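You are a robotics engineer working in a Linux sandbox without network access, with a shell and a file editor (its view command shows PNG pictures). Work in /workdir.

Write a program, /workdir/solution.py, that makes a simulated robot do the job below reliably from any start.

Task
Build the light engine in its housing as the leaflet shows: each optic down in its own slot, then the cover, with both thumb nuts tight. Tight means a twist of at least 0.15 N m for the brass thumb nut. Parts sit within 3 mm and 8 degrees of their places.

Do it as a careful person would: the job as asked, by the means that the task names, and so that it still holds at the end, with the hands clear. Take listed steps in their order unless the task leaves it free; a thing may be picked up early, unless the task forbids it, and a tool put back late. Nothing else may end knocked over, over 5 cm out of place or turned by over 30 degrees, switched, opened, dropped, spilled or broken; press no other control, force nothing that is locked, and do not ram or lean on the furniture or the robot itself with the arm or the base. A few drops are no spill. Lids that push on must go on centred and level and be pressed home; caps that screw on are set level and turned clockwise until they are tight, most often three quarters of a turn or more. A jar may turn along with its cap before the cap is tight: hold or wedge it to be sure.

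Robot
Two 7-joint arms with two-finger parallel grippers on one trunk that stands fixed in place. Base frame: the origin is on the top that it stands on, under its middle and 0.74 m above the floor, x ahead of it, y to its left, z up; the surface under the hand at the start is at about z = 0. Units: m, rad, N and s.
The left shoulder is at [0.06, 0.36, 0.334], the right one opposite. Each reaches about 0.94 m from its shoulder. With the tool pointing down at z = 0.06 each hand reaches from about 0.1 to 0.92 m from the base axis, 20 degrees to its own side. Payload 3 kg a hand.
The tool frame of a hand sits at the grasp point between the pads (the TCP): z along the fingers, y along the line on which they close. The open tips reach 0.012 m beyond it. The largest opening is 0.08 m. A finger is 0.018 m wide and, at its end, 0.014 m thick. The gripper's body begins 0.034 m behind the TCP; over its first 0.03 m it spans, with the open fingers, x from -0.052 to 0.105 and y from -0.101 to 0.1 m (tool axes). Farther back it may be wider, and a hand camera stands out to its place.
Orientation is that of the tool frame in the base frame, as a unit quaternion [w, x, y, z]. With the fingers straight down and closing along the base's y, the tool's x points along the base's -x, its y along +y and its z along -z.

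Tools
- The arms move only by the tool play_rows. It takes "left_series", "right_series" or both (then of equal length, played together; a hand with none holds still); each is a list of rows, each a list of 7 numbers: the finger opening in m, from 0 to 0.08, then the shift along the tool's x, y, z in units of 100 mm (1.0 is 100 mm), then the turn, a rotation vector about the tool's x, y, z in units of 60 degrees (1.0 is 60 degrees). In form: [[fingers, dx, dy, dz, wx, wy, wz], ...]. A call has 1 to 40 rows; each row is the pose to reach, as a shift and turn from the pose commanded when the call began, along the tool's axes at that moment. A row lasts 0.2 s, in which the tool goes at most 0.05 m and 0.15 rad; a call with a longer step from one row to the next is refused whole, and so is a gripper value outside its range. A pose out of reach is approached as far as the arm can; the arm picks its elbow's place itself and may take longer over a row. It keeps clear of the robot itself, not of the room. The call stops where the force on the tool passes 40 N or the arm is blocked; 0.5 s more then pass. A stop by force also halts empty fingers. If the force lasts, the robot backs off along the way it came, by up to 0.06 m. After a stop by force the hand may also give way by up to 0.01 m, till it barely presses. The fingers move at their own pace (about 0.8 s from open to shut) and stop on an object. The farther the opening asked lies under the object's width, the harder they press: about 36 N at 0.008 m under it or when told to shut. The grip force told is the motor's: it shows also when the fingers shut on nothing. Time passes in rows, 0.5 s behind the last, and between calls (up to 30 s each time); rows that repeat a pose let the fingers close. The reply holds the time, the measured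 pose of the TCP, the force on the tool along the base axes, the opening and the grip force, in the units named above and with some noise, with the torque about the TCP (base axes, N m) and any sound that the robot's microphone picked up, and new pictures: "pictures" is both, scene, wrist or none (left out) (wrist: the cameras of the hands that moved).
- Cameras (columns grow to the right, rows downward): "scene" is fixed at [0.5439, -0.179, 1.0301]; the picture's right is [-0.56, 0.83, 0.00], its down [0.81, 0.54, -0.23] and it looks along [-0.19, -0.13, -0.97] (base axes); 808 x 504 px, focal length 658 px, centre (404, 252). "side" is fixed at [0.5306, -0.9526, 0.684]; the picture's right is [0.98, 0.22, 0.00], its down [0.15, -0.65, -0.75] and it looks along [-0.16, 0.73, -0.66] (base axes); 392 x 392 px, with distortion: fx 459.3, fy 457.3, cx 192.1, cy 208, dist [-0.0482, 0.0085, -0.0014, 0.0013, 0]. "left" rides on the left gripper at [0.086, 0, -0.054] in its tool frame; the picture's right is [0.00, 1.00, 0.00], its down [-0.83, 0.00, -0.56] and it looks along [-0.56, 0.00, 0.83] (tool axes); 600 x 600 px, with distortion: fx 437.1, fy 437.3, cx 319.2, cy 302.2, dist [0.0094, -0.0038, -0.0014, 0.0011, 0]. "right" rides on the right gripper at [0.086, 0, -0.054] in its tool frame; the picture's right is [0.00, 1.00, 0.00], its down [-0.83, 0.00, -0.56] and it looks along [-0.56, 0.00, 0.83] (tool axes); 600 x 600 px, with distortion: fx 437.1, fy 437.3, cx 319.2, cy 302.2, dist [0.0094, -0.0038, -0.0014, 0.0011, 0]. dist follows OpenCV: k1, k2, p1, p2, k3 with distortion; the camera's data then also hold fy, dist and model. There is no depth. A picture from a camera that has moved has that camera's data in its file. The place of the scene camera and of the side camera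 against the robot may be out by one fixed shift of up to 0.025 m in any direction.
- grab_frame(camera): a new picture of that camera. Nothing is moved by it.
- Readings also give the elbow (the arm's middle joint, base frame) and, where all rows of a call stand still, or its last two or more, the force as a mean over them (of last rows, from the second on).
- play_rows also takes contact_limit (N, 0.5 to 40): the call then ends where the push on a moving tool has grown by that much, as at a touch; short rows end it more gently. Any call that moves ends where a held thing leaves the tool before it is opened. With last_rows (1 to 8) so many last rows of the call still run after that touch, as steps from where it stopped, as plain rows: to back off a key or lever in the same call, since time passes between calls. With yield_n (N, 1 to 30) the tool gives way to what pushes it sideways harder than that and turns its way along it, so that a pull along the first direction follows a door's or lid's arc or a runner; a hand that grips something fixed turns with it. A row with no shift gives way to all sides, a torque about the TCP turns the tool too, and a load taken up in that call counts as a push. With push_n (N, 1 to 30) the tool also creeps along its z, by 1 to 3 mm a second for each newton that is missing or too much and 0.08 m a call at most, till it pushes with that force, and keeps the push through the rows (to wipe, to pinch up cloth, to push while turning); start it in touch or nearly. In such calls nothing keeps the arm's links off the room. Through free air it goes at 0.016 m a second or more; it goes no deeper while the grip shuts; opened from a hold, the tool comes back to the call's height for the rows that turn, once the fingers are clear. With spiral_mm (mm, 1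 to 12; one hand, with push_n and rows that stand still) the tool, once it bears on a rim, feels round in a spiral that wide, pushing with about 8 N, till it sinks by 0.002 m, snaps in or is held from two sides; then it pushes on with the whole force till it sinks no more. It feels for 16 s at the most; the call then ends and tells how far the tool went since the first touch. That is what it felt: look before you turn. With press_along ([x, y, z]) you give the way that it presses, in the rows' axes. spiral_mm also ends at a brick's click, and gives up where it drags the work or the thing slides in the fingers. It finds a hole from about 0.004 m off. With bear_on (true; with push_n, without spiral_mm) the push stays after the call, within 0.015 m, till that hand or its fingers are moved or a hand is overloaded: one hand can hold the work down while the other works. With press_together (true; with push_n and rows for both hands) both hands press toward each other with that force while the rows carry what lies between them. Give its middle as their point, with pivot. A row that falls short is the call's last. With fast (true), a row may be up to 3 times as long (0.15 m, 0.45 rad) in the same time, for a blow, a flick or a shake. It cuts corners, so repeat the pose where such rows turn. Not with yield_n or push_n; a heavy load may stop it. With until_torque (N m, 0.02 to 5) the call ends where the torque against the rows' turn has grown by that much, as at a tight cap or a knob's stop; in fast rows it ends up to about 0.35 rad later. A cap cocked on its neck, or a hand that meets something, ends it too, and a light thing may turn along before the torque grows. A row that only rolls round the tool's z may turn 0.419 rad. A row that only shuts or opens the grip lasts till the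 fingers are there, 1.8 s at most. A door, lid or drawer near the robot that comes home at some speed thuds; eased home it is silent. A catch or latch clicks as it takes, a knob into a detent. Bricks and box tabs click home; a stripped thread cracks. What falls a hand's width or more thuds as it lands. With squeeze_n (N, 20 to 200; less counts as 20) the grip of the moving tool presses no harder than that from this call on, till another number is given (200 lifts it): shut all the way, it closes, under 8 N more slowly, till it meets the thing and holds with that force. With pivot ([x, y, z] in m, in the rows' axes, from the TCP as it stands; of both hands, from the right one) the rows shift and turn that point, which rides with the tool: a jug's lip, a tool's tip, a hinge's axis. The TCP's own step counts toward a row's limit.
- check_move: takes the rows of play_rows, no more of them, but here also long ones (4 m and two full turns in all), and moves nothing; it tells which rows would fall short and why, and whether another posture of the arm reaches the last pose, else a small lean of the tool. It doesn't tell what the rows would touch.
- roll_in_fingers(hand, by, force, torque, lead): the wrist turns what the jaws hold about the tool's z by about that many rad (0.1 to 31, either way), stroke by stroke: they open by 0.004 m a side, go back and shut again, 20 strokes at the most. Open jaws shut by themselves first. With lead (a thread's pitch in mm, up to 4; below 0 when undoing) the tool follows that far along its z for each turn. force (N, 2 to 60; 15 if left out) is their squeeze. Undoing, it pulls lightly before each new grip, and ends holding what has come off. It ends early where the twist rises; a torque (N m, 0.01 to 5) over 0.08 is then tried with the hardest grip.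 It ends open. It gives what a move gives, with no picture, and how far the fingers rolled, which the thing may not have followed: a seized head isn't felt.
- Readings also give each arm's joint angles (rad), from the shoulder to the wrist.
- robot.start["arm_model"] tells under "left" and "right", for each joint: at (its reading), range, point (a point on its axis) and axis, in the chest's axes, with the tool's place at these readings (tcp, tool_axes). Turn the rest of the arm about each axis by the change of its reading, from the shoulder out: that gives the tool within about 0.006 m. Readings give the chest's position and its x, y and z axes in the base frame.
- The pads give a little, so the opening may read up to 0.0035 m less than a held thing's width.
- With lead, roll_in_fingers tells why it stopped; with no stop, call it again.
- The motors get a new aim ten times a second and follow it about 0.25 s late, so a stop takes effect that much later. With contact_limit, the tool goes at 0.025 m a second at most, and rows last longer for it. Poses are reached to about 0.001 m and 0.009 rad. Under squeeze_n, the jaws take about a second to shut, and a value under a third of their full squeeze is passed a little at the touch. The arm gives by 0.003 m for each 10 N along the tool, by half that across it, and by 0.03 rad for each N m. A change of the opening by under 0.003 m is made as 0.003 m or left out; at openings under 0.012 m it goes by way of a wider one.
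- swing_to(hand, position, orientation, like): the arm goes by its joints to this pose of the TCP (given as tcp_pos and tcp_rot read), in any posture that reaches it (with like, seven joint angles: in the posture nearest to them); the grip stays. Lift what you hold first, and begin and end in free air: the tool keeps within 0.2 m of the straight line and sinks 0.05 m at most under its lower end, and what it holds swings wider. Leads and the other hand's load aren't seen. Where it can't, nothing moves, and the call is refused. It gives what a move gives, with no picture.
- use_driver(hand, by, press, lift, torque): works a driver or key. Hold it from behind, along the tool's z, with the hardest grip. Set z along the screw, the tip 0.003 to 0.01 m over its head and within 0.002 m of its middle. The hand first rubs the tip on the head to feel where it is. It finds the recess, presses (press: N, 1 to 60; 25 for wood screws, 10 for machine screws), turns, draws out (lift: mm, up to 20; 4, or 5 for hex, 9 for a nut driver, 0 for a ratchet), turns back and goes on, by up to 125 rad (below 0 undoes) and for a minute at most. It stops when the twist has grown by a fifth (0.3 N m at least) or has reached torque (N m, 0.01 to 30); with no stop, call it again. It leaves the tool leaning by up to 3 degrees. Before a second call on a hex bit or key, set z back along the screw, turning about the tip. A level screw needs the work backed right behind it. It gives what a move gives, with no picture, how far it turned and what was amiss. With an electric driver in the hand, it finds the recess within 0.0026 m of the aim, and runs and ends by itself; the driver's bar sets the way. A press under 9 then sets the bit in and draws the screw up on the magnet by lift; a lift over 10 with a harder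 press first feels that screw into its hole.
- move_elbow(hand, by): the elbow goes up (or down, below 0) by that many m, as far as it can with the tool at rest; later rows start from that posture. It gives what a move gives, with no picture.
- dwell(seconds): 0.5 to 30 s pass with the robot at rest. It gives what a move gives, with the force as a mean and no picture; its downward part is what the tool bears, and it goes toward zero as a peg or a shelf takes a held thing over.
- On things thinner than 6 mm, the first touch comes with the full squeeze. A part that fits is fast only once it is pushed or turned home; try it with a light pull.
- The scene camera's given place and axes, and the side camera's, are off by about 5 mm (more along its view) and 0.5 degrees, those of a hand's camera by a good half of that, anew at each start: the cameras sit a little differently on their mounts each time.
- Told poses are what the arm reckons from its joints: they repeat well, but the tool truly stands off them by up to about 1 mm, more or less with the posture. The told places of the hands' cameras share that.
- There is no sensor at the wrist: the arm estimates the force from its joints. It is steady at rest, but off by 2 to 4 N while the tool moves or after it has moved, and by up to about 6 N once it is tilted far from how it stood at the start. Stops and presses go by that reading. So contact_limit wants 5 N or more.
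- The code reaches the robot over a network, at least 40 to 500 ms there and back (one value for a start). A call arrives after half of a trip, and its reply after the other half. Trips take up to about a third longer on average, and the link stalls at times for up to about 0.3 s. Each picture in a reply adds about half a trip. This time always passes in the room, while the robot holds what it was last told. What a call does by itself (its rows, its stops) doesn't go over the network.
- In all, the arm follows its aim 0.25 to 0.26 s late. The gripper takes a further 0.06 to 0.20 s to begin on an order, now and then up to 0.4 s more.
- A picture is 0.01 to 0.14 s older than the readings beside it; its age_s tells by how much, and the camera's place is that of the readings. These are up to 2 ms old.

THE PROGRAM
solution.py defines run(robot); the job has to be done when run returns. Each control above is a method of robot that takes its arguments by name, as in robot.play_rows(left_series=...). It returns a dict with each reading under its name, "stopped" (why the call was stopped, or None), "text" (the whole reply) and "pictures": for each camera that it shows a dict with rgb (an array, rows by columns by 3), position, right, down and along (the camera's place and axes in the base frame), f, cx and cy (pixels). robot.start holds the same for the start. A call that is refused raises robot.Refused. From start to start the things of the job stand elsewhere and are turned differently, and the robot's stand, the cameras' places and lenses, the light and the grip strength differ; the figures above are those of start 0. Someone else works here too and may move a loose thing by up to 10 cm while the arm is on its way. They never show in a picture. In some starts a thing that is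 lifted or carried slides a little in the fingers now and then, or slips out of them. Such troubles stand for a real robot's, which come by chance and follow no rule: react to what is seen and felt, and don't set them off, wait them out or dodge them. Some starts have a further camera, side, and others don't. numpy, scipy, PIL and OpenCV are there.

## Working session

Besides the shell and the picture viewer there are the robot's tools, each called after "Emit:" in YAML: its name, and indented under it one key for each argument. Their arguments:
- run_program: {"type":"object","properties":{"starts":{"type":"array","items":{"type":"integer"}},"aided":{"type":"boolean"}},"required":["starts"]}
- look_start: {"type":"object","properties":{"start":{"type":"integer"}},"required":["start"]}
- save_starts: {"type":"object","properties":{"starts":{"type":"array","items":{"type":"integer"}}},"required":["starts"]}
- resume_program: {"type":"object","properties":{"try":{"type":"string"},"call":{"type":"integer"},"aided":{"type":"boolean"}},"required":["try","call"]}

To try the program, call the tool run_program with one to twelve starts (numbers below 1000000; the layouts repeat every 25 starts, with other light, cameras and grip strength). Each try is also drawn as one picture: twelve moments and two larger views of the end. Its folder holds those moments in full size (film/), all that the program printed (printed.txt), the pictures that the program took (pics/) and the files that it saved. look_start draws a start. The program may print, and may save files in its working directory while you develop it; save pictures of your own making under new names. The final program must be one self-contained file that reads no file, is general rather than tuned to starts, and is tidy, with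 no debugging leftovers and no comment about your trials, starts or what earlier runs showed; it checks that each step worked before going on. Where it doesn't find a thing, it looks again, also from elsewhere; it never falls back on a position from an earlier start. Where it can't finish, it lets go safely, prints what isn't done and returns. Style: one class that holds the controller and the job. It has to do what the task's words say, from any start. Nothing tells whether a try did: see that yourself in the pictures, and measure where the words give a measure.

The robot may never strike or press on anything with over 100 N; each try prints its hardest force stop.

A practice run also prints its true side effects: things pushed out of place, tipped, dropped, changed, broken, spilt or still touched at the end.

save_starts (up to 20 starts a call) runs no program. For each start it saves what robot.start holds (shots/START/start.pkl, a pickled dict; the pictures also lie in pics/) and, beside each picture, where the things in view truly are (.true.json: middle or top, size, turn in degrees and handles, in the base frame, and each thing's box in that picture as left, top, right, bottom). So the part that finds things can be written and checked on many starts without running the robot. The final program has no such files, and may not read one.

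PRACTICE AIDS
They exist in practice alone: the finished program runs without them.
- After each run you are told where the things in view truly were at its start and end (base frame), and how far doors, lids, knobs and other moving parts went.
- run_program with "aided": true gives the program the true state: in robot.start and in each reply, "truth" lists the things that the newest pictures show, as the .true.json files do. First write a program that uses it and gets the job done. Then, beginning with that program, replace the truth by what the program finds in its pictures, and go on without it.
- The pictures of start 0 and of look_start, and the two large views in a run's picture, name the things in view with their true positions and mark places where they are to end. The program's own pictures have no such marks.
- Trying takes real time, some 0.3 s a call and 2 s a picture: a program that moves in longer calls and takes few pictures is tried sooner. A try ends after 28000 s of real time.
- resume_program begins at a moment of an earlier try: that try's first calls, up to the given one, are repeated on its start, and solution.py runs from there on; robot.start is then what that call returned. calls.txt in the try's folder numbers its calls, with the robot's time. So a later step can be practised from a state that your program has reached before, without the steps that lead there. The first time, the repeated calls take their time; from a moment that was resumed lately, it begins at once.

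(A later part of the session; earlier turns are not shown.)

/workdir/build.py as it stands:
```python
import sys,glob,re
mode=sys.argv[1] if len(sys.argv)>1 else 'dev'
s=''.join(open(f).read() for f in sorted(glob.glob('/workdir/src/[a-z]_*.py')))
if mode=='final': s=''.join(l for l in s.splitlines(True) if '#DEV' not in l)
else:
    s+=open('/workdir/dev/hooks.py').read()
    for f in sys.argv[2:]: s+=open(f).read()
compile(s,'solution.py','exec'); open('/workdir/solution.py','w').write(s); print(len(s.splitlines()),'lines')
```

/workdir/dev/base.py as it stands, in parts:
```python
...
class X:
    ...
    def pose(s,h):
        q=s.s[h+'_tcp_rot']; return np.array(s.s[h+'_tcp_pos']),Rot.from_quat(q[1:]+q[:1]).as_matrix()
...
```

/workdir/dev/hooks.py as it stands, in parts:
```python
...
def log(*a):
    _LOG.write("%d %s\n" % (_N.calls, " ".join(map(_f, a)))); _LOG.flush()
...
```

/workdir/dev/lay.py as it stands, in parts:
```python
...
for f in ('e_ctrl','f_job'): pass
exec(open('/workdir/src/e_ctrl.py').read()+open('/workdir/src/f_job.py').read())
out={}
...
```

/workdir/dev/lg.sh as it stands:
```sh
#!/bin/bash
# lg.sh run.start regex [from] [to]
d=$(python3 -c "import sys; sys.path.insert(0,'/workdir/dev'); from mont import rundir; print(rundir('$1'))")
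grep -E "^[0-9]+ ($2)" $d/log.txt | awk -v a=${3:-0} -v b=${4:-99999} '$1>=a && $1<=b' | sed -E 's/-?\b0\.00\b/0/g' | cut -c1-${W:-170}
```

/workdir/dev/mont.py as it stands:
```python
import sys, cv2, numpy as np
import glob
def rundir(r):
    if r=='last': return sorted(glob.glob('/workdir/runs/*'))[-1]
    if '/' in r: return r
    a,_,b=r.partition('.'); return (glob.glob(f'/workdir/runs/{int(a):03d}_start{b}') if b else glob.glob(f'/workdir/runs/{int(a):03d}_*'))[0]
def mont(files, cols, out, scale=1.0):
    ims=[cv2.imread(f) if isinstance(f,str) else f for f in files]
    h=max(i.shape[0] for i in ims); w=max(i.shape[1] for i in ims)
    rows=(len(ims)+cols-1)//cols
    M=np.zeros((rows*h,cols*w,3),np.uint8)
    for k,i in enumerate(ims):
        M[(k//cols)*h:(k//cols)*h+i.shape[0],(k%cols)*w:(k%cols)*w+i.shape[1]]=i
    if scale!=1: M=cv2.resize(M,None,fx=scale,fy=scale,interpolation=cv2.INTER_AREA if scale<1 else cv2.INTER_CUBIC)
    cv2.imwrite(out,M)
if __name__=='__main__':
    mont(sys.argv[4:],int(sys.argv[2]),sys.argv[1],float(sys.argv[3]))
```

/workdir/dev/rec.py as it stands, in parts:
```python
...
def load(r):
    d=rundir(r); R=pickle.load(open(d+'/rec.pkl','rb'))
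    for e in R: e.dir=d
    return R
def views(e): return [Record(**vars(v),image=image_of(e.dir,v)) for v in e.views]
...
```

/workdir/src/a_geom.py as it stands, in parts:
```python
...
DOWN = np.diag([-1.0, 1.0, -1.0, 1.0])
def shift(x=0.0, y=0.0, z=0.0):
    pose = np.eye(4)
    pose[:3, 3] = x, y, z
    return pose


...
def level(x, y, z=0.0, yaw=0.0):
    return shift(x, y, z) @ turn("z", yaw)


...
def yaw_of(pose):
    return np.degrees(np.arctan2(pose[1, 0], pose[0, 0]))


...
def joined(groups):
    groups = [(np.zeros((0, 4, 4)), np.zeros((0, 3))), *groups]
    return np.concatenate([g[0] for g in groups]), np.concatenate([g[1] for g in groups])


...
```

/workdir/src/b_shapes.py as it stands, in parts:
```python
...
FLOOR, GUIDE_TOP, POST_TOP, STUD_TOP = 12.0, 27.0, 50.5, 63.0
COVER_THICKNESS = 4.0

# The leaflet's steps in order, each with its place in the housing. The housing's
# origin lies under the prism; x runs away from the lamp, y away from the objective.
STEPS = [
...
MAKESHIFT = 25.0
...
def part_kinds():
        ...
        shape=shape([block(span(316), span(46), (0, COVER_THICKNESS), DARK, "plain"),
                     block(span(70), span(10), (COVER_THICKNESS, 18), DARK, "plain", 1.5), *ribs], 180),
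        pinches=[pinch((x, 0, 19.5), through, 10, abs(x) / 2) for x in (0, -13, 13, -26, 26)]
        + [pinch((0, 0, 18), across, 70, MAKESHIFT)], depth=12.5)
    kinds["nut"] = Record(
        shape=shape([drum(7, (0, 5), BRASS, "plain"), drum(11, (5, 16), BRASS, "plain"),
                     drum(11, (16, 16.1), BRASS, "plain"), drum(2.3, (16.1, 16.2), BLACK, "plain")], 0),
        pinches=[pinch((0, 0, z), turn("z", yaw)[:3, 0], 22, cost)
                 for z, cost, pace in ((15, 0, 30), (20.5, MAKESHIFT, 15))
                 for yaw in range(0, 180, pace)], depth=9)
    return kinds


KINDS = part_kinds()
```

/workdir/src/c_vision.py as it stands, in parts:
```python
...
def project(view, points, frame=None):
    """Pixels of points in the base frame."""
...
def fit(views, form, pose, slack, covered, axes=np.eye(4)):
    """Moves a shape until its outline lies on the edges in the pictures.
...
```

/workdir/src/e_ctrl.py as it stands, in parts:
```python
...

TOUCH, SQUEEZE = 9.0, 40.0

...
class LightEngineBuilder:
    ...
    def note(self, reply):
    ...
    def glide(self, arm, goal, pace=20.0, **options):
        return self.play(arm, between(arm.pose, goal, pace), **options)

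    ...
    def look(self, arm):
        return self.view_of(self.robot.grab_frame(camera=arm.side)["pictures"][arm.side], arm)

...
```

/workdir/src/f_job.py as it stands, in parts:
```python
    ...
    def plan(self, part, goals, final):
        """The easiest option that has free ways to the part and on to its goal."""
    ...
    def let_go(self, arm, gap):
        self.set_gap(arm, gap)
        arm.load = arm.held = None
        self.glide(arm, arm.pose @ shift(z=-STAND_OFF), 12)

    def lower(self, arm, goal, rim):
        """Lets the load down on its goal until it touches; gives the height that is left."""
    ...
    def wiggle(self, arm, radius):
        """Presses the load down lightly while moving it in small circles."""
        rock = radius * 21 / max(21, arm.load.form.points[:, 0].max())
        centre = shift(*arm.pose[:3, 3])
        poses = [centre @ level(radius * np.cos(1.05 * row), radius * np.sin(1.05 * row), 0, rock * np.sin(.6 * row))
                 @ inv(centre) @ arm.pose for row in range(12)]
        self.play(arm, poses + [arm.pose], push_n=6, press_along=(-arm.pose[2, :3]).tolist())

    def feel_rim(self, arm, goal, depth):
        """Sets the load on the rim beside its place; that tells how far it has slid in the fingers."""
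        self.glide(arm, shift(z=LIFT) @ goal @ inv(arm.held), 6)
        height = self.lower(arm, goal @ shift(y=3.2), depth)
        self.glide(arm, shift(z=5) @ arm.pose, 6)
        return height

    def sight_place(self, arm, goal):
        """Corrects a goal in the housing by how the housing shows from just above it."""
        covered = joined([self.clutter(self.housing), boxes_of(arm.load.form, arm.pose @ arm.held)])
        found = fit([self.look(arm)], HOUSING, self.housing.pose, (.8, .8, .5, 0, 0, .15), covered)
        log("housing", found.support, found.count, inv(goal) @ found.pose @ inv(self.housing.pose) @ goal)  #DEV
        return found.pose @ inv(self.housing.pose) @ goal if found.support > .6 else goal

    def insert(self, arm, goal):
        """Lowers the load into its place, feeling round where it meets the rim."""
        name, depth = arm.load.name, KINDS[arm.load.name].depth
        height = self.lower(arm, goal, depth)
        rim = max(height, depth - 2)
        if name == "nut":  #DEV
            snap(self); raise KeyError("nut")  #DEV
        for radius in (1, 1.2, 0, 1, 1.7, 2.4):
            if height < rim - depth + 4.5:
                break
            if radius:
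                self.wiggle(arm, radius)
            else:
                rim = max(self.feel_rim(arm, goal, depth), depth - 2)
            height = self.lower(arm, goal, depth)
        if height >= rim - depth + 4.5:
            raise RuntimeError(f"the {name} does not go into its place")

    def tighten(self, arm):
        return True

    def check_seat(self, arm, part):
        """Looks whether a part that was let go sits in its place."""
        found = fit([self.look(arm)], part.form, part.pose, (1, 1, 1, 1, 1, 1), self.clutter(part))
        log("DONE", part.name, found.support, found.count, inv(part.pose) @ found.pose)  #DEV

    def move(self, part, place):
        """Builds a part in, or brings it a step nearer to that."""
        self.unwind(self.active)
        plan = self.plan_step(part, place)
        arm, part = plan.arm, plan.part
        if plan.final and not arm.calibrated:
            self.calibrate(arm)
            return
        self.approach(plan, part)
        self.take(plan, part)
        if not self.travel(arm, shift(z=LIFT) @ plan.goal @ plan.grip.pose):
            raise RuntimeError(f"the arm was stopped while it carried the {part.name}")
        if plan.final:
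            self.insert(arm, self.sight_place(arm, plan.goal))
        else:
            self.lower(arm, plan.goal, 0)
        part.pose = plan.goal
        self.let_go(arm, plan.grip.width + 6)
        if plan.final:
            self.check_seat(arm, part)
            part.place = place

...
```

```bash
cd /workdir && python3 - <<'EOF'
p='src/b_shapes.py'; s=open(p).read()
s=s.replace('''for z, cost, pace in ((15, 0, 30), (20.5, MAKESHIFT, 15))
                 for yaw in range(0, 180, pace)], depth=9)''','''for z, cost, pace in ((NUT_PINCH, 0, 30), (20.5, MAKESHIFT, 15))
                 for yaw in range(0, 180, pace)], depth=3.7)''')
s=s.replace('COVER_THICKNESS = 4.0\n','''COVER_THICKNESS = 4.0
# A nut meets its thread at this height over the cover; it is held at NUT_PINCH over its foot.
THREAD_HEIGHT, THREAD_PITCH, NUT_PINCH = 4.8, .8, 16.5
''')
open(p,'w').write(s)
p='src/e_ctrl.py'; s=open(p).read()
s=s.replace('TOUCH, SQUEEZE = 9.0, 40.0','TOUCH, SQUEEZE, TORQUE = 9.0, 40.0, .27')
open(p,'w').write(s)
p='src/f_job.py'; s=open(p).read()
a=s.index('    def insert('); b=s.index('    def check_seat(')
s=s[:a]+'''    def insert(self, arm, goal):
        """Lowers the load into its place, feeling round where it meets the rim."""
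        name, depth = arm.load.name, KINDS[arm.load.name].depth
        rim = height = self.lower(arm, goal, depth)
        for radius in (1, 1.2, 0, 1, 1.7, 2.4, None):
            if height < min(2.5, depth / 2) or rim - height > max(depth - 4.5, depth / 2):
                return
            if radius is None:
                raise RuntimeError(f"the {name} does not go into its place")
            if radius:
                self.wiggle(arm, radius)
            else:
                rim = self.feel_rim(arm, goal, depth)
            height = self.lower(arm, goal, depth)

    def tighten(self, arm, seat):
        """Runs a nut down its stud until, twice in a row, the twist has risen to the torque."""
        nut, height, stops = arm.load, THREAD_HEIGHT, 0
        nut.pose, arm.load, arm.held = seat, None, None
        for turns in (.5, *[4.9] * 7):
            reply = self.note(self.robot.roll_in_fingers(
                hand=arm.side, by=2 * np.pi * turns, lead=THREAD_PITCH, torque=TORQUE))
            arm.gap = arm.opening
            found = fit([self.look(arm)], nut.form, seat @ shift(z=height), (1, 1, 2, 0, 0, 0), joined([]))
            height = found.pose[2, 3] - seat[2, 3]
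            log("nut", found.support, found.count, inv(seat) @ found.pose, inv(seat) @ arm.pose)  #DEV
            if found.support < .5:
                raise RuntimeError("the nut is not on its stud")
            stops = stops + 1 if "rose to the torque" in str(reply["stopped"]) and height < 2 else 0
            if stops == 2:
                return
            centred = level(*seat[:2, 3], found.pose[2, 3] + NUT_PINCH, yaw_of(arm.pose @ DOWN)) @ DOWN
            self.glide(arm, centred, 3, contact_limit=TOUCH)
        raise RuntimeError("the nut does not get tight")

'''+s[b:]
s=s.replace('''        if plan.final:
            self.insert(arm, self.sight_place(arm, plan.goal))
        else:
            self.lower(arm, plan.goal, 0)
''','''        if not plan.final:
            self.lower(arm, plan.goal, 0)
        elif part.name == "nut":
            seat = self.sight_place(arm, plan.goal)
            self.insert(arm, seat @ shift(z=THREAD_HEIGHT))
            self.tighten(arm, seat)
        else:
            self.insert(arm, self.sight_place(arm, plan.goal))
''').replace("self.let_go(arm, plan.grip.width + 6)\n        if plan.final","self.let_go(arm, max(arm.gap, plan.grip.width + 6))\n        if plan.final")
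open(p,'w').write(s)
EOF
python3 build.py dev
```

```text
1402 lines
```

Emit:
run_program:
  starts: [0,1,11,13,14,18]

```text
start 0: the program ran to its end; ended at 1189 s after 464 calls; force stops 0; side effects: none; picture: runs/019_start0/film.png
truly, at the start (base frame, m): ultraviolet filter middle [0.593, -0.366, 0.027], turned -55.0 degrees; lens array middle [0.514, -0.421, 0.027], turned -55.0 degrees; lens array middle [0.578, -0.457, 0.027], turned -55.0 degrees; polarising converter middle [0.657, -0.402, 0.027], turned -55.0 degrees; condenser middle [0.499, -0.512, 0.027], turned -55.0 degrees; yellow colour splitter middle [0.552, -0.475, 0.027], turned -55.0 degrees; pink colour splitter middle [0.54, -0.403, 0.027], turned -55.0 degrees; fold mirror middle [0.462, -0.458, 0.027], turned -55.0 degrees; fold mirror middle [0.631, -0.42, 0.027], turned -55.0 degrees; fold mirror middle [0.619, -0.348, 0.027], turned -55.0 degrees; relay lens middle [0.567, -0.384, 0.027], turned -55.0 degrees; blue picture panel middle [0.604, -0.438, 0.034], turned -55.0 degrees; green picture panel middle [0.488, -0.439, 0.034], turned -55.0 degrees; red picture panel middle [0.526, -0.493, 0.034], turned -55.0 degrees; cross prism middle [0.212, -0.432, 0.017], turned -13.0 degrees; flanged objective middle [0.327, -0.057, 0.02], turned 4.0 degrees
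truly, at the end (base frame, m): ultraviolet filter middle [0.28, -0.1, 0.031], turned 45.0 degrees; lens array middle [0.296, -0.117, 0.031], turned 45.0 degrees; lens array middle [0.313, -0.133, 0.031], turned 45.0 degrees; polarising converter middle [0.331, -0.15, 0.031], turned 45.0 degrees; condenser middle [0.349, -0.169, 0.031], turned 45.0 degrees; yellow colour splitter middle [0.379, -0.199, 0.031], turned -90.0 degrees; pink colour splitter middle [0.417, -0.237, 0.031], turned -90.0 degrees; fold mirror middle [0.331, -0.25, 0.039], turned -90.0 degrees; fold mirror middle [0.454, -0.274, 0.031], turned -90.0 degrees; fold mirror middle [0.406, -0.323, 0.031], turned 0.0 degrees; relay lens middle [0.43, -0.299, 0.031], turned -45.0 degrees; blue picture panel middle [0.352, -0.268, 0.038], turned 45.0 degrees; green picture panel middle [0.385, -0.268, 0.038], turned -45.0 degrees; red picture panel middle [0.385, -0.302, 0.038], turned 45.0 degrees; cross prism middle [0.369, -0.285, 0.029], turned 135.0 degrees; flanged objective middle [0.331, -0.322, 0.032], turned -45.0 degrees

start 1: the program ran to its end; ended at 118 s after 100 calls; force stops 0; side effects: none; picture: runs/019_start1/film.png
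truly, at the start (base frame, m): ultraviolet filter middle [0.179, 0.046, 0.027], turned -137.0 degrees; lens array middle [0.113, 0.116, 0.027], turned -137.0 degrees; lens array middle [0.087, 0.047, 0.027], turned -137.0 degrees; polarising converter middle [0.152, -0.023, 0.027], turned -137.0 degrees; condenser middle [0.021, 0.118, 0.027], turned -137.0 degrees; yellow colour splitter middle [0.065, 0.071, 0.027], turned -137.0 degrees; pink colour splitter middle [0.135, 0.092, 0.027], turned -137.0 degrees; fold mirror middle [0.07, 0.163, 0.027], turned -137.0 degrees; fold mirror middle [0.13, 0.001, 0.027], turned -137.0 degrees; fold mirror middle [0.2, 0.022, 0.027], turned -137.0 degrees; relay lens middle [0.157, 0.069, 0.027], turned -137.0 degrees; blue picture panel middle [0.109, 0.024, 0.034], turned -137.0 degrees; green picture panel middle [0.091, 0.139, 0.034], turned -137.0 degrees; red picture panel middle [0.043, 0.094, 0.034], turned -137.0 degrees; cross prism middle [0.141, 0.218, 0.017], turned -116.0 degrees; flanged objective middle [0.236, 0.38, 0.02], turned -133.0 degrees
truly, at the end (base frame, m): ultraviolet filter middle [0.179, 0.046, 0.027], turned -137.0 degrees; lens array middle [0.113, 0.116, 0.027], turned -137.0 degrees; lens array middle [0.087, 0.047, 0.027], turned -137.0 degrees; polarising converter middle [0.152, -0.023, 0.027], turned -137.0 degrees; condenser middle [0.021, 0.118, 0.027], turned -137.0 degrees; yellow colour splitter middle [0.065, 0.071, 0.027], turned -137.0 degrees; pink colour splitter middle [0.135, 0.092, 0.027], turned -137.0 degrees; fold mirror middle [0.07, 0.163, 0.027], turned -137.0 degrees; fold mirror middle [0.13, 0.001, 0.027], turned -137.0 degrees; fold mirror middle [0.2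, 0.022, 0.027], turned -137.0 degrees; relay lens middle [0.157, 0.069, 0.027], turned -137.0 degrees; blue picture panel middle [0.109, 0.024, 0.034], turned -137.0 degrees; green picture panel middle [0.091, 0.139, 0.034], turned -137.0 degrees; red picture panel middle [0.043, 0.094, 0.034], turned -137.0 degrees; cross prism middle [0.141, 0.218, 0.017], turned -116.0 degrees; flanged objective middle [0.236, 0.38, 0.02], turned -133.0 degrees
RuntimeError: no hand can get at the prism

start 11: the program ran to its end; ended at 1274 s after 465 calls; force stops 1, the hardest at 40 N; side effects: none; picture: runs/019_start11/film.png
truly, at the start (base frame, m): ultraviolet filter middle [0.545, -0.29, 0.027], turned -48.0 degrees; lens array middle [0.473, -0.353, 0.027], turned -48.0 degrees; lens array middle [0.541, -0.381, 0.027], turned -48.0 degrees; polarising converter middle [0.612, -0.318, 0.027], turned -48.0 degrees; condenser middle [0.469, -0.445, 0.027], turned -48.0 degrees; yellow colour splitter middle [0.517, -0.403, 0.027], turned -48.0 degrees; pink colour splitter middle [0.497, -0.332, 0.027], turned -48.0 degrees; fold mirror middle [0.425, -0.396, 0.027], turned -48.0 degrees; fold mirror middle [0.588, -0.339, 0.027], turned -48.0 degrees; fold mirror middle [0.568, -0.268, 0.027], turned -48.0 degrees; relay lens middle [0.521, -0.311, 0.027], turned -48.0 degrees; blue picture panel middle [0.565, -0.36, 0.034], turned -48.0 degrees; green picture panel middle [0.449, -0.375, 0.034], turned -48.0 degrees; red picture panel middle [0.493, -0.424, 0.034], turned -48.0 degrees; cross prism middle [0.349, -0.375, 0.017], turned -9.0 degrees; flanged objective middle [0.356, -0.05, 0.02], turned -139.0 degrees
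truly, at the end (base frame, m): ultraviolet filter middle [0.209, -0.029, 0.031], turned 45.0 degrees; lens array middle [0.225, -0.046, 0.031], turned 45.0 degrees; lens array middle [0.243, -0.063, 0.031], turned 45.0 degrees; polarising converter middle [0.26, -0.08, 0.031], turned 45.0 degrees; condenser middle [0.278, -0.099, 0.031], turned 45.0 degrees; yellow colour splitter middle [0.308, -0.129, 0.031], turned -90.0 degrees; pink colour splitter middle [0.345, -0.166, 0.031], turned -90.0 degrees; fold mirror middle [0.26, -0.176, 0.031], turned 90.0 degrees; fold mirror middle [0.383, -0.203, 0.031], turned -90.0 degrees; fold mirror middle [0.335, -0.252, 0.031], turned 0.0 degrees; relay lens middle [0.359, -0.228, 0.031], turned -45.0 degrees; blue picture panel middle [0.281, -0.198, 0.038], turned 45.0 degrees; green picture panel middle [0.315, -0.197, 0.038], turned -45.0 degrees; red picture panel middle [0.315, -0.232, 0.038], turned 45.0 degrees; cross prism middle [0.298, -0.215, 0.029], turned 45.0 degrees; flanged objective middle [0.26, -0.252, 0.032], turned -45.0 degrees

start 13: the program ran to its end; ended at 491 s after 306 calls; force stops 0; side effects: none; picture: runs/019_start13/film.png
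truly, at the start (base frame, m): ultraviolet filter middle [0.562, -0.328, 0.027], turned -59.0 degrees; lens array middle [0.48, -0.378, 0.027], turned -59.0 degrees; lens array middle [0.541, -0.417, 0.027], turned -59.0 degrees; polarising converter middle [0.623, -0.368, 0.027], turned -59.0 degrees; condenser middle [0.459, -0.467, 0.027], turned -59.0 degrees; yellow colour splitter middle [0.514, -0.434, 0.027], turned -59.0 degrees; pink colour splitter middle [0.507, -0.361, 0.027], turned -59.0 degrees; fold mirror middle [0.425, -0.411, 0.027], turned -59.0 degrees; fold mirror middle [0.596, -0.384, 0.027], turned -59.0 degrees; fold mirror middle [0.589, -0.311, 0.027], turned -59.0 degrees; relay lens middle [0.534, -0.344, 0.027], turned -59.0 degrees; blue picture panel middle [0.569, -0.401, 0.034], turned -59.0 degrees; green picture panel middle [0.452, -0.394, 0.034], turned -59.0 degrees; red picture panel middle [0.486, -0.451, 0.034], turned -59.0 degrees; cross prism middle [0.45, -0.115, 0.017], turned -63.0 degrees; flanged objective middle [0.056, 0.098, 0.02], turned -177.0 degrees
truly, at the end (base frame, m): ultraviolet filter middle [0.244, -0.065, 0.031], turned 45.0 degrees; lens array middle [0.261, -0.081, 0.031], turned 45.0 degrees; lens array middle [0.277, -0.099, 0.031], turned 45.0 degrees; polarising converter middle [0.623, -0.367, 0.027], turned -59.0 degrees; condenser middle [0.313, -0.134, 0.031], turned 45.0 degrees; yellow colour splitter middle [0.344, -0.164, 0.031], turned -90.0 degrees; pink colour splitter middle [0.381, -0.201, 0.031], turned -90.0 degrees; fold mirror middle [0.295, -0.212, 0.031], turned -90.0 degrees; fold mirror middle [0.419, -0.239, 0.031], turned -90.0 degrees; fold mirror middle [0.371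, -0.287, 0.031], turned 0.0 degrees; relay lens middle [0.394, -0.263, 0.031], turned -45.0 degrees; blue picture panel middle [0.317, -0.233, 0.038], turned 45.0 degrees; green picture panel middle [0.35, -0.232, 0.038], turned -45.0 degrees; red picture panel middle [0.35, -0.267, 0.038], turned 45.0 degrees; cross prism middle [0.333, -0.25, 0.029], turned -45.0 degrees; flanged objective middle [0.056, 0.098, 0.02], turned -177.0 degrees
KeyError: 'lost'

start 14: the program ran to its end; ended at 387 s after 234 calls; force stops 0; side effects: none; picture: runs/019_start14/film.png
truly, at the start (base frame, m): ultraviolet filter middle [0.582, -0.378, 0.027], turned -78.0 degrees; lens array middle [0.488, -0.397, 0.027], turned -78.0 degrees; lens array middle [0.533, -0.455, 0.027], turned -78.0 degrees; polarising converter middle [0.627, -0.436, 0.027], turned -78.0 degrees; condenser middle [0.439, -0.475, 0.027], turned -78.0 degrees; yellow colour splitter middle [0.501, -0.462, 0.027], turned -78.0 degrees; pink colour splitter middle [0.519, -0.391, 0.027], turned -78.0 degrees; fold mirror middle [0.425, -0.411, 0.027], turned -78.0 degrees; fold mirror middle [0.595, -0.442, 0.027], turned -78.0 degrees; fold mirror middle [0.613, -0.371, 0.027], turned -78.0 degrees; relay lens middle [0.55, -0.384, 0.027], turned -78.0 degrees; blue picture panel middle [0.564, -0.449, 0.034], turned -78.0 degrees; green picture panel middle [0.456, -0.404, 0.034], turned -78.0 degrees; red picture panel middle [0.47, -0.468, 0.034], turned -78.0 degrees; cross prism middle [0.229, -0.416, 0.017], turned 65.0 degrees; flanged objective middle [0.161, -0.246, 0.02], turned -81.0 degrees
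truly, at the end (base frame, m): ultraviolet filter middle [0.582, -0.378, 0.027], turned -78.0 degrees; lens array middle [0.488, -0.398, 0.027], turned -78.0 degrees; lens array middle [0.532, -0.456, 0.027], turned -78.0 degrees; polarising converter middle [0.626, -0.437, 0.027], turned -79.0 degrees; condenser middle [0.438, -0.475, 0.027], turned -78.0 degrees; yellow colour splitter middle [0.498, -0.459, 0.016], turned 178.0 degrees; pink colour splitter middle [0.381, -0.202, 0.031], turned -90.0 degrees; fold mirror middle [0.296, -0.213, 0.031], turned -90.0 degrees; fold mirror middle [0.418, -0.239, 0.031], turned -90.0 degrees; fold mirror middle [0.371, -0.287, 0.031], turned 0.0 degrees; relay lens middle [0.394, -0.263, 0.031], turned -45.0 degrees; blue picture panel middle [0.316, -0.233, 0.038], turned 45.0 degrees; green picture panel middle [0.349, -0.233, 0.038], turned -45.0 degrees; red picture panel middle [0.35, -0.267, 0.038], turned -135.0 degrees; cross prism middle [0.332, -0.25, 0.029], turned 45.0 degrees; flanged objective middle [0.161, -0.246, 0.02], turned -81.0 degrees
KeyError: 'lost'

start 18: the program ran to its end; ended at 428 s after 235 calls; force stops 0; side effects: none; picture: runs/019_start18/film.png
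truly, at the start (base frame, m): ultraviolet filter middle [0.526, -0.409, 0.027], turned -14.0 degrees; lens array middle [0.503, -0.502, 0.027], turned -14.0 degrees; lens array middle [0.575, -0.487, 0.027], turned -14.0 degrees; polarising converter middle [0.598, -0.394, 0.027], turned -14.0 degrees; condenser middle [0.551, -0.58, 0.027], turned -14.0 degrees; yellow colour splitter middle [0.567, -0.518, 0.027], turned -14.0 degrees; pink colour splitter middle [0.511, -0.471, 0.027], turned -14.0 degrees; fold mirror middle [0.487, -0.564, 0.027], turned -14.0 degrees; fold mirror middle [0.59, -0.425, 0.027], turned -14.0 degrees; fold mirror middle [0.534, -0.378, 0.027], turned -14.0 degrees; relay lens middle [0.518, -0.44, 0.027], turned -14.0 degrees; blue picture panel middle [0.582, -0.456, 0.034], turned -14.0 degrees; green picture panel middle [0.495, -0.533, 0.034], turned -14.0 degrees; red picture panel middle [0.559, -0.549, 0.034], turned -14.0 degrees; cross prism middle [0.372, -0.431, 0.017], turned 2.0 degrees; flanged objective middle [0.2, -0.383, 0.02], turned -11.0 degrees
truly, at the end (base frame, m): ultraviolet filter middle [0.526, -0.409, 0.027], turned -14.0 degrees; lens array middle [0.503, -0.502, 0.027], turned -14.0 degrees; lens array middle [0.575, -0.487, 0.027], turned -14.0 degrees; polarising converter middle [0.598, -0.394, 0.027], turned -14.0 degrees; condenser middle [0.552, -0.58, 0.027], turned -14.0 degrees; yellow colour splitter middle [0.379, -0.199, 0.031], turned 90.0 degrees; pink colour splitter middle [0.417, -0.237, 0.031], turned 91.0 degrees; fold mirror middle [0.331, -0.247, 0.031], turned 90.0 degrees; fold mirror middle [0.454, -0.274, 0.031], turned 90.0 degrees; fold mirror middle [0.406, -0.323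, 0.031], turned 0.0 degrees; relay lens middle [0.429, -0.298, 0.031], turned -45.0 degrees; blue picture panel middle [0.351, -0.269, 0.038], turned 45.0 degrees; green picture panel middle [0.385, -0.268, 0.038], turned -45.0 degrees; red picture panel middle [0.386, -0.302, 0.038], turned 45.0 degrees; cross prism middle [0.368, -0.285, 0.029], turned 45.0 degrees; flanged objective middle [0.2, -0.383, 0.02], turned -11.0 degrees
KeyError: 'lost'
```

```bash
cd /workdir; for s in 0 1 11 13 14 18; do echo "== $s"; W=190 dev/lg.sh 019.$s "SETBACK|LOST|END|unw|REFUSED|STOP [^t]|extra" | head -12; done; echo; W=130 dev/lg.sh 019.0 "" 60 400 | grep -m1 -A22 "STEP mirror"
```

```text
== 0
142 STOP stopped in row 4 (right hand): the arm was blocked (arm near the robot's body); the commanded pose is now the measured one
164 unwind [-1.166, 0.094, 1.169, 2.871, -0.377, 0.246, -1.204] [2.78 -36.42 -1.69]
165 extra {'right hand out of reach, approached as far as the arm can': 'row 1'}
168 unwound [-0.389, -0.431, 0.148, 2.384, 0.065, 1.182, -0.058] [0.39 -0.33 0.10 | 0.10 -0.13 -0.12]
243 unwind [-0.241, 0.026, 1.018, 2.904, -0.089, 0.225, 0.079] [6.93 -6.25 -0.15]
244 extra {'right hand out of reach, approached as far as the arm can': 'row 1'}
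247 unwound [-0.389, -0.431, 0.148, 2.384, 0.068, 1.182, -0.059] [0.12 -0.17 0.20 | -0.03 -0.23 -0.12]
464 END sim 1189.20 cpu 31.68
== 1
76 SETBACK no hand can get at the prism
82 SETBACK no hand can get at the prism
88 SETBACK no hand can get at the prism
94 SETBACK no hand can get at the prism
100 SETBACK no hand can get at the prism
100 END sim 104.20 cpu 27.64
== 11
63 unwind [-0.658, -0.075, 1.274, 2.896, 0.056, 0.524, -0.237] [-14.89 20.78 -1.24]
64 extra {'right hand out of reach, approached as far as the arm can': 'row 1'}
67 unwound [-0.333, -0.429, 0.058, 2.388, 0.026, 1.176, -0.023] [0.47 0.15 0.10 | -0.05 -0.34 0]
109 STOP stopped in row 22 (right hand): the force on the tool passed its limit at 40 N (the readings are from after the stop); the commanded pose is now the measured one
143 unwind [-1.328, 0.112, 1.604, 2.854, -0.073, 0.543, -2.779] [11.37 -37.31 -2.65]
144 extra {'right hand out of reach, approached as far as the arm can': 'row 1'}
147 unwound [-0.34, -0.424, 0.065, 2.381, 0.026, 1.185, -0.019] [-0.07 0.09 0.10 | 0.24 0.08 0.22]
207 unwind [-0.864, -0.14, 1.765, 2.889, 0.559, 0.26, 0.363] [-39.28 40.11 -4.63]
208 extra {'right hand out of reach, approached as far as the arm can': 'row 1'}
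211 unwound [-0.333, -0.424, 0.058, 2.382, 0.024, 1.185, -0.021] [0.41 -0.04 0 | 0.02 0.11 0]
362 unwind [-1.103, 0.564, 1.628, 2.831, -1.07, 0.646, -0.846] [115.39 -141.80 -53.48]
363 extra {'right hand out of reach, approached as far as the arm can': 'row 1'}
== 13
52 unwind [0.122, -1.194, 0.712, 2.686, 0.106, 1.778, -1.21] [-189.36 185.78 -95.29]
56 unwound [-0.721, -0.442, 0.26, 2.384, 0.122, 1.187, -0.11] [0.43 -0.13 0.30 | -0.25 -0.06 -0.22]
59 SETBACK the prism is not where it was
107 unwind [-0.588, -0.059, 1.08, 2.964, 0.248, 0.209, -0.534] [-9.64 19.18 -0.92]
108 extra {'right hand out of reach, approached as far as the arm can': 'row 1'}
111 unwound [-0.733, -0.445, 0.271, 2.384, 0.129, 1.187, -0.108] [0.25 -0.27 0 | -0.16 -0.20 0.03]
220 unwind [-0.714, 0.091, 1.223, 2.876, -0.344, 0.251, 0.845] [19.56 -29.17 -2.45]
221 extra {'right hand out of reach, approached as far as the arm can': 'row 1'}
224 unwound [-0.724, -0.443, 0.264, 2.382, 0.122, 1.187, -0.108] [-0.11 -0.10 -0.30 | -0.05 -0.22 -0.11]
292 STOP stopped in row 7 (right hand): the held thing left the tool; the commanded pose is now the measured one
292 SETBACK the converter slipped out of the fingers
292 LOST converter 0 [624.70 -367.00 70.70 | 179.92 0.14 -149.04] [288.76 124.37 70.32 | 179.96 0.04 -103.74]
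== 14
52 unwind [0.126, -1.199, 0.712, 2.686, 0.101, 1.782, -1.21] [-191.35 186.11 -95.81]
56 unwound [-0.524, -0.431, 0.192, 2.382, 0.087, 1.187, -0.077] [-0.32 0.02 -0.10 | -0.11 0.02 -0.17]
220 STOP stopped in row 3 (right hand): the held thing left the tool; the commanded pose is now the measured one
220 SETBACK the yellow splitter slipped out of the fingers
220 LOST yellow splitter 0 [501.10 -463.40 125.50 | 179.99 -0.11 -168.86] [269.61 -30.18 124.91 | -179.96 -0.21 -123.47]
234 END sim 386.50 cpu 19.86
== 18
162 unwind [-0.941, 0.319, 1.009, 2.662, -0.738, 0.403, -2.405] [16.27 -99.97 -15.37]
163 extra {'right hand out of reach, approached as far as the arm can': 'row 1'}
166 unwound [-0.489, -0.429, 0.113, 2.386, 0.052, 1.18, -0.047] [0.51 -0.36 0.30 | -0.15 -0.20 -0.03]
221 STOP stopped in row 4 (right hand): the held thing left the tool; the commanded pose is now the measured one
221 SETBACK the lens array slipped out of the fingers
221 LOST lens array 0 [504.50 -475.40 124.50 | 179.93 -0.09 -100.55] [230.48 -40.46 124.89 | 179.93 -0.19 -55.95]
235 END sim 427.80 cpu 19.28

130 STEP mirror
130 option right mirror 32.56 [0 0 30.00 | 180.00 -15.00 0] 111111 [-14, 415, 38, 94, -10, -11] [22, 294, 42, 23, -14, 6]
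133 rack 0.95 576 [559.42 -429.97 -0.12 | 0 0 -54.91]
133 locate mirror 0.90 114 [462.12 -458.32 7.88 | 0 0 -54.86] [0.27 0.09 0 | 0 0 0.04]
137 gripped 5.00 [0.50 0 2.60] [0.25 -0.27 0.15 | -0.13 0.21 0.01]
141 housing 0.98 429 [-0.41 -0.10 0.20 | 0 0 -0.03]
142 STOP stopped in row 4 (right hand): the arm was blocked (arm near the robot's body); the commanded pose is now the measured on
142 lowered 31.09 [7.99 -0.26 -30.05 | -0.02 -0.23 -0.01] [0.40 -0.20 1.20]
144 STOP touch
144 lowered 12.99 [3.05 -0.55 -12.64 | 0.01 -0.31 0.32] [-2.80 -2.80 14.30]
147 DONE mirror 0.90 96 [-0.12 -0.29 -0.23 | 0.24 0.06 -0.19]
147 STEP mirror
147 option right mirror 23.57 [0 -3.00 29.00 | 180.00 0 -90.00] 111111 [1, 557, 37, -11, 0, 0] [6, 348, 41, 39, 0, 0]
150 rack 0.92 637 [560.41 -430.03 -0.15 | 0 0 -54.90]
150 locate mirror 0.81 112 [620.13 -347.77 7.85 | 0 0 -54.91] [0.03 0.16 0 | 0 0 -0.01]
154 gripped 42.00 [0.80 0.40 0.50] [-0.40 -0.17 -0.05 | -0.11 -0.03 -0.08]
158 housing 1.00 258 [-0.07 0.07 -0.07 | 0 0 -0.11]
159 STOP touch
159 lowered 12.83 [0.05 -0.34 -12.83 | -0.27 -0.18 -0.01] [0.90 0.50 0.10]
161 STOP touch
161 lowered 0.33 [-0.14 0.26 -0.33 | 0.14 0.23 -0.09] [-0.50 -1.20 1.00]
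164 DONE mirror 0.96 103 [-0.01 -0.17 -0.04 | -0.04 0.10 0.12]
164 STEP mirror
```

```bash
cd /workdir && python3 - <<'EOF'
import sys; sys.path.insert(0,'/workdir/dev')
from rec import *
es=[e for e in load('019.14') if e.op=='fit' and e.call>220]
ims=[]
for e in es:
    v=views(e)[-1]; c=project(v,np.array([498,-459,16.])); d=norm(v.frame[:3,3]-(498,-459,16)); z=d/437*390/110
    M=np.array([[z,0,195-z*c[0]],[0,z,195-z*c[1]]]); ims.append(cv2.warpAffine(v.image[...,::-1].astype(np.uint8),M,(390,390),flags=cv2.INTER_CUBIC)[::-1,::-1].copy())
mont(ims,4,'/workdir/view/m1.png'); print([e.call for e in es])
EOF
```

```text
[225, 228, 231, 234]
```

View /workdir/view/m1.png

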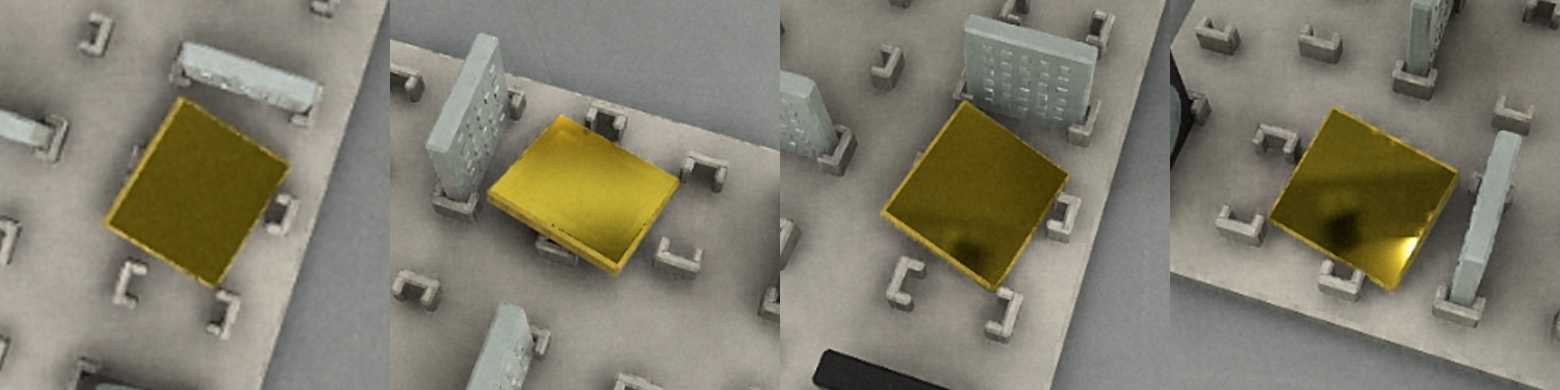

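```bash
cd /workdir && W=200 dev/lg.sh 019.1 "MAP|option|short|SETB|unw|STEP|REF" 0 76; echo; W=170 dev/lg.sh 019.11 "" 96 116; echo;  W=170 dev/lg.sh 019.13 "MAP prism|seek prism|locate|option|SETB" 0 70
```

```text
49 MAP housing [280.84 196.86 -0.18 | 0.03 0.04 -134.69]
49 MAP leaflet [566.91 182.70 2.45 | 0 0 -152.01]
49 MAP rack [110.39 68.55 0 | 0 0 -136.67]
49 MAP cover [358.76 491.70 0 | 0 0 126.58]
49 MAP objective [236.34 379.95 0 | 0 0 -133.59]
49 MAP prism [139.41 216.04 0 | 0 0 57.86]
49 MAP nut [646.40 484.19 0 | 0 0 5.62]
49 MAP nut [199.60 303.32 0 | 0 0 -11.25]
49 STEP prism
51 option right prism 84.92 [0 0 26.00 | -180.00 0 -90.00] 111111 [82, 582, 26, 21, 0, 0] [68, 599, 38, 22, 0, 0]
52 short (row 10: the arm would meet the other arm; short by 0.033 m and 0.087 rad; another posture of the arm reaches the last p
52 option right prism 87.55 [0 0 26.00 | -180.00 0 -90.00] 111111 [82, 582, 26, 21, 0, 0] [68, 599, 38, -68, 0, 0]
53 short (row 10: the arm would meet the other arm; short by 0.033 m and 0.087 rad; another posture of the arm reaches the last p
53 option right prism 57.34 [0 0 26.00 | -180.00 0 -90.00] 111111 [82, 582, 26, 21, 0, 0] [54, 375, 26, 21, 0, 0]
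54 short (row 10: the arm would meet the other arm; short by 0.033 m and 0.087 rad; another posture of the arm reaches the last p
54 option right prism 58.20 [0 0 26.00 | -180.00 0 -90.00] 111111 [82, 582, 26, 21, 0, 0] [54, 375, 26, -9, 0, 0]
55 short (row 10: the arm would meet the other arm; short by 0.033 m and 0.087 rad; another posture of the arm reaches the last p
55 option right prism 63.97 [0 0 26.00 | -180.00 0 -90.00] 111111 [82, 582, 26, 21, 0, 0] [44, 311, 26, 31, 0, 0]
56 short (row 10: the arm would meet the other arm; short by 0.033 m and 0.087 rad; another posture of the arm reaches the last p
56 option right prism 64.27 [0 0 26.00 | -180.00 0 -90.00] 111111 [82, 582, 26, 21, 0, 0] [44, 311, 26, 1, 0, 0]
57 short (row 10: the arm would meet the other arm; short by 0.033 m and 0.087 rad; another posture of the arm reaches the last p
57 option right nut 45.14 [0 0 16.50 | 180.00 15.00 -30.00] 111111 [78, 678, 16, 16, 13, -7] [48, 462, 16, -63, -5, -14]
70 option right prism 75.11 [0 0 26.00 | -180.00 0 -90.00] 111111 [82, 582, 26, 21, 0, 0] [68, 599, 38, 22, 0, 0]
71 short (row 10: the arm would meet the other arm; short by 0.006 m and 0.035 rad; another posture of the arm reaches the last p
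71 option right prism 77.74 [0 0 26.00 | -180.00 0 -90.00] 111111 [82, 582, 26, 21, 0, 0] [68, 599, 38, -68, 0, 0]
72 short (row 10: the arm would meet the other arm; short by 0.006 m and 0.035 rad; another posture of the arm reaches the last p
72 option right prism 57.53 [0 0 26.00 | -180.00 0 -90.00] 111111 [82, 582, 26, 21, 0, 0] [54, 375, 26, 21, 0, 0]
73 short (row 10: the arm would meet the other arm; short by 0.006 m and 0.035 rad; another posture of the arm reaches the last p
73 option right prism 58.40 [0 0 26.00 | -180.00 0 -90.00] 111111 [82, 582, 26, 21, 0, 0] [54, 375, 26, -9, 0, 0]
74 short (row 10: the arm would meet the other arm; short by 0.006 m and 0.035 rad; another posture of the arm reaches the last p
74 option right prism 64.16 [0 0 26.00 | -180.00 0 -90.00] 111111 [82, 582, 26, 21, 0, 0] [44, 311, 26, 31, 0, 0]
75 short (row 10: the arm would meet the other arm; short by 0.006 m and 0.035 rad; another posture of the arm reaches the last p
75 option right prism 64.46 [0 0 26.00 | -180.00 0 -90.00] 111111 [82, 582, 26, 21, 0, 0] [44, 311, 26, 1, 0, 0]
76 short (row 10: the arm would meet the other arm; short by 0.006 m and 0.035 rad; another posture of the arm reaches the last p
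76 SETBACK no hand can get at the prism
76 option right prism 75.11 [0 0 26.00 | -180.00 0 -90.00] 111111 [82, 582, 26, 21, 0, 0] [68, 599, 38, 22, 0, 0]

97 DONE green panel 0.87 104 [0.33 0.40 0.19 | 0.33 0 -0.11]
97 STEP blue panel
97 option right blue panel 50.33 [0 0 49.00 | -180.00 -15.00 -180.00] 111111 [0, 504, 58, -93, 11, 10] [36, 274, 61, -36, -2, 15]
100 rack 0.92 1139 [518.25 -356.89 0.20 | 0 0 -48.38]
100 locate blue panel 0.81 118 [563.90 -360.52 8.20 | 0 0 -49.26] [0.03 -0.27 0 | 0 0 -0.88]
104 gripped 4.20 [0 1.50 1.10] [-0.30 0.33 -0.90 | -0.13 0.11 -0.18]
108 housing 0.99 441 [0.10 -0.16 0.11 | 0 0 -0.01]
109 STOP stopped in row 22 (right hand): the force on the tool passed its limit at 40 N (the readings are from after the stop); the commanded pose is now the measured one
109 lowered -0.25 [-0.20 -0.15 0.21 | -0.06 -0.14 0.08] [-0.30 2.30 -1.80]
112 DONE blue panel 0.85 96 [-0.24 -0.25 0.13 | 0.41 0.22 -0.39]
112 STEP mirror
112 option right mirror 40.81 [3.00 0 30.00 | 180.00 -15.00 180.00] 111111 [-6, 369, 38, -87, 10, 11] [43, 273, 42, 2, -11, 10]
115 rack 0.89 523 [517.52 -357.37 0.54 | 0 0 -48.52]
115 locate mirror 0.98 116 [423.53 -396.03 8.54 | 0 0 -48.49] [-0.29 -0.03 0 | 0 0 0.03]

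41 seek prism 0.64 0.97 40 [450.78 -114.28 0 | 0 0 27.07]
41 seek prism 0.63 0.97 40 [450.76 -114.28 0 | 0 0 27.05]
52 MAP prism [450.78 -114.28 0 | 0 0 27.07]
56 option right prism 30.24 [0 0 26.00 | -180.00 -15.00 -180.00] 111111 [32, 462, 26, -50, 1, 15] [22, 295, 38, -22, -6, 14]
59 locate prism 0 139 [451.25 -114.04 0 | 0 0 27.17] [0.53 0 0 | 0 0 0.10]
59 SETBACK the prism is not where it was
62 seek prism 0.56 0.98 41 [398.23 -91.43 0 | 0 0 24.57]
62 option right prism 27.91 [0 0 26.00 | 180.00 -30.00 90.00] 111111 [38, 432, 26, -149, 29, -7] [22, 295, 38, -112, 28, 11]
65 locate prism 0.78 137 [399.05 -91.64 0 | 0 0 24.94] [0.66 -0.54 0 | 0 0 0.37]
```

```bash
cd /workdir && for s in 0 11; do W=150 dev/lg.sh 019.$s "STEP|nut|lowered|DONE|STOP|SETB|roll|grip" 340 | grep -A60 "STEP cover" | sed -E "s/roll \{.*'fingers rolled'/rolled/"; done
```

```text
343 STEP cover
354 gripped 9.40 [-2.20 4.00 -0.10] [-0.18 0.52 0.30 | 0.14 -0.31 -0.17]
359 STOP touch
359 lowered 0.15 [-0.53 -0.31 -0.15 | -0.02 -0.11 0.23] [-2.60 -1.00 0.40]
362 DONE cover 0.93 373 [1.13 0.36 -0.43 | 0.45 -0.17 -0.20]
362 STEP nut
373 gripped 21.40 [-1.00 1.50 0.50] [-0.30 -0.68 -0.40 | -0.03 -0.11 0.38]
378 STOP touch
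378 lowered 0.98 [-0.36 0.04 -0.98 | -0.39 -0.28 1.02] [-2.80 0.50 1.60]
379 roll {'hand': 'right', 'by': 3.141592653589793, 'lead': 0.8, 'torque': 0.27} {'left_mean force': [1.13, -0.32, 0.59], 'right_mean force': [-1.67, 
380 nut 0.77 199 [1.73 -0.96 5.94 | 0 0 0] [0.04 -0.16 21.98 | 179.25 0.37 -31.02]
382 roll {'hand': 'right', 'by': 30.787608005179976, 'lead': 0.8, 'torque': 0.27} {'left_mean force': [1.03, -0.38, 0.76], 'right_mean force': [-1.09,
383 nut 0.82 201 [-1.74 0.04 4.24 | 0 0 0] [0.04 -0.16 19.68 | -179.94 -0.39 167.96]
385 STOP the twist at the wrist rose to the torque asked for
385 roll {'hand': 'right', 'by': 30.787608005179976, 'lead': 0.8, 'torque': 0.27} {'left_mean force': [0.98, -0.39, 0.83], 'right_mean force': [-0.93,
386 nut 0.75 195 [1.10 -1.18 1.53 | 0 0 0] [0.43 -0.46 16.88 | -179.92 -0.91 -36.05]
388 STOP the twist at the wrist rose to the torque asked for
388 roll {'hand': 'right', 'by': 30.787608005179976, 'lead': 0.8, 'torque': 0.27} {'left_mean force': [0.99, -0.41, 0.85], 'right_mean force': [-1.7, 
389 nut 0.74 201 [0.24 -1.67 1.51 | 0 0 0] [0.20 0.41 17.08 | 179.93 0.20 -88.45]
392 DONE nut 0.86 145 [0.50 -0.51 0.98 | 0.53 0.32 0.14]
392 STEP nut
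430 gripped 21.60 [2.00 0.70 2.70] [-0.28 -0.06 -0.07 | -0.22 -0.21 -0.20]
434 lowered -0.30 [0.30 -0.71 0.39 | 0 0.27 0] [-0.50 1.20 4.90]
443 gripped 21.40 [1.50 0.50 3.20] [-0.10 0.66 -0.10 | 0.16 0 0.32]
448 STOP touch
448 lowered 0.36 [0.12 0.12 -0.36 | 0 0.06 0.13] [1.20 -0.20 1.80]
449 roll {'hand': 'left', 'by': 3.141592653589793, 'lead': 0.8, 'torque': 0.27} {'left_mean force': [1.19, 1.04, 0.85], 'right_mean force': [-1.82, 1.
450 nut 0.80 199 [-0.18 -2.02 6.00 | 0 0 0] [0.12 -0.26 21.36 | 179.84 -0.13 -90.34]
452 roll {'hand': 'left', 'by': 30.787608005179976, 'lead': 0.8, 'torque': 0.27} {'left_mean force': [0.36, -0.2, 2.33], 'right_mean force': [-1.63, 1
453 nut 0.78 194 [-1.27 -0.80 3.68 | 0 0 0] [-0.16 0.02 19.76 | -179.08 0.25 -140.63]
455 roll {'hand': 'left', 'by': 30.787608005179976, 'lead': 0.8, 'torque': 0.27} {'left_mean force': [0.7, 0.76, 1.22], 'right_mean force': [-1.57, 1.
456 nut 0.83 189 [-1.44 -0.95 1.42 | 0 0 0] [-0.44 -1.39 18.86 | -179.74 0.38 -140.95]
458 STOP the twist at the wrist rose to the torque asked for
458 roll {'hand': 'left', 'by': 30.787608005179976, 'lead': 0.8, 'torque': 0.27} {'left_mean force': [0.76, 0.04, 1.7], 'right_mean force': [-0.58, 0.
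459 nut 0.77 196 [0.81 -1.75 1.57 | 0 0 0] [0.40 -0.26 17.36 | -179.88 0.29 -58.62]
461 STOP the twist at the wrist rose to the torque asked for
461 roll {'hand': 'left', 'by': 30.787608005179976, 'lead': 0.8, 'torque': 0.27} {'left_mean force': [0.98, -0.05, 1.07], 'right_mean force': [-1.19, 
462 nut 0.82 193 [1.36 0.57 1.47 | 0 0 0] [0.40 0.02 19.76 | -179.97 0.13 30.09]
465 DONE nut 0.92 142 [0.39 0.29 1.39 | -0.53 0.75 0.03]
```

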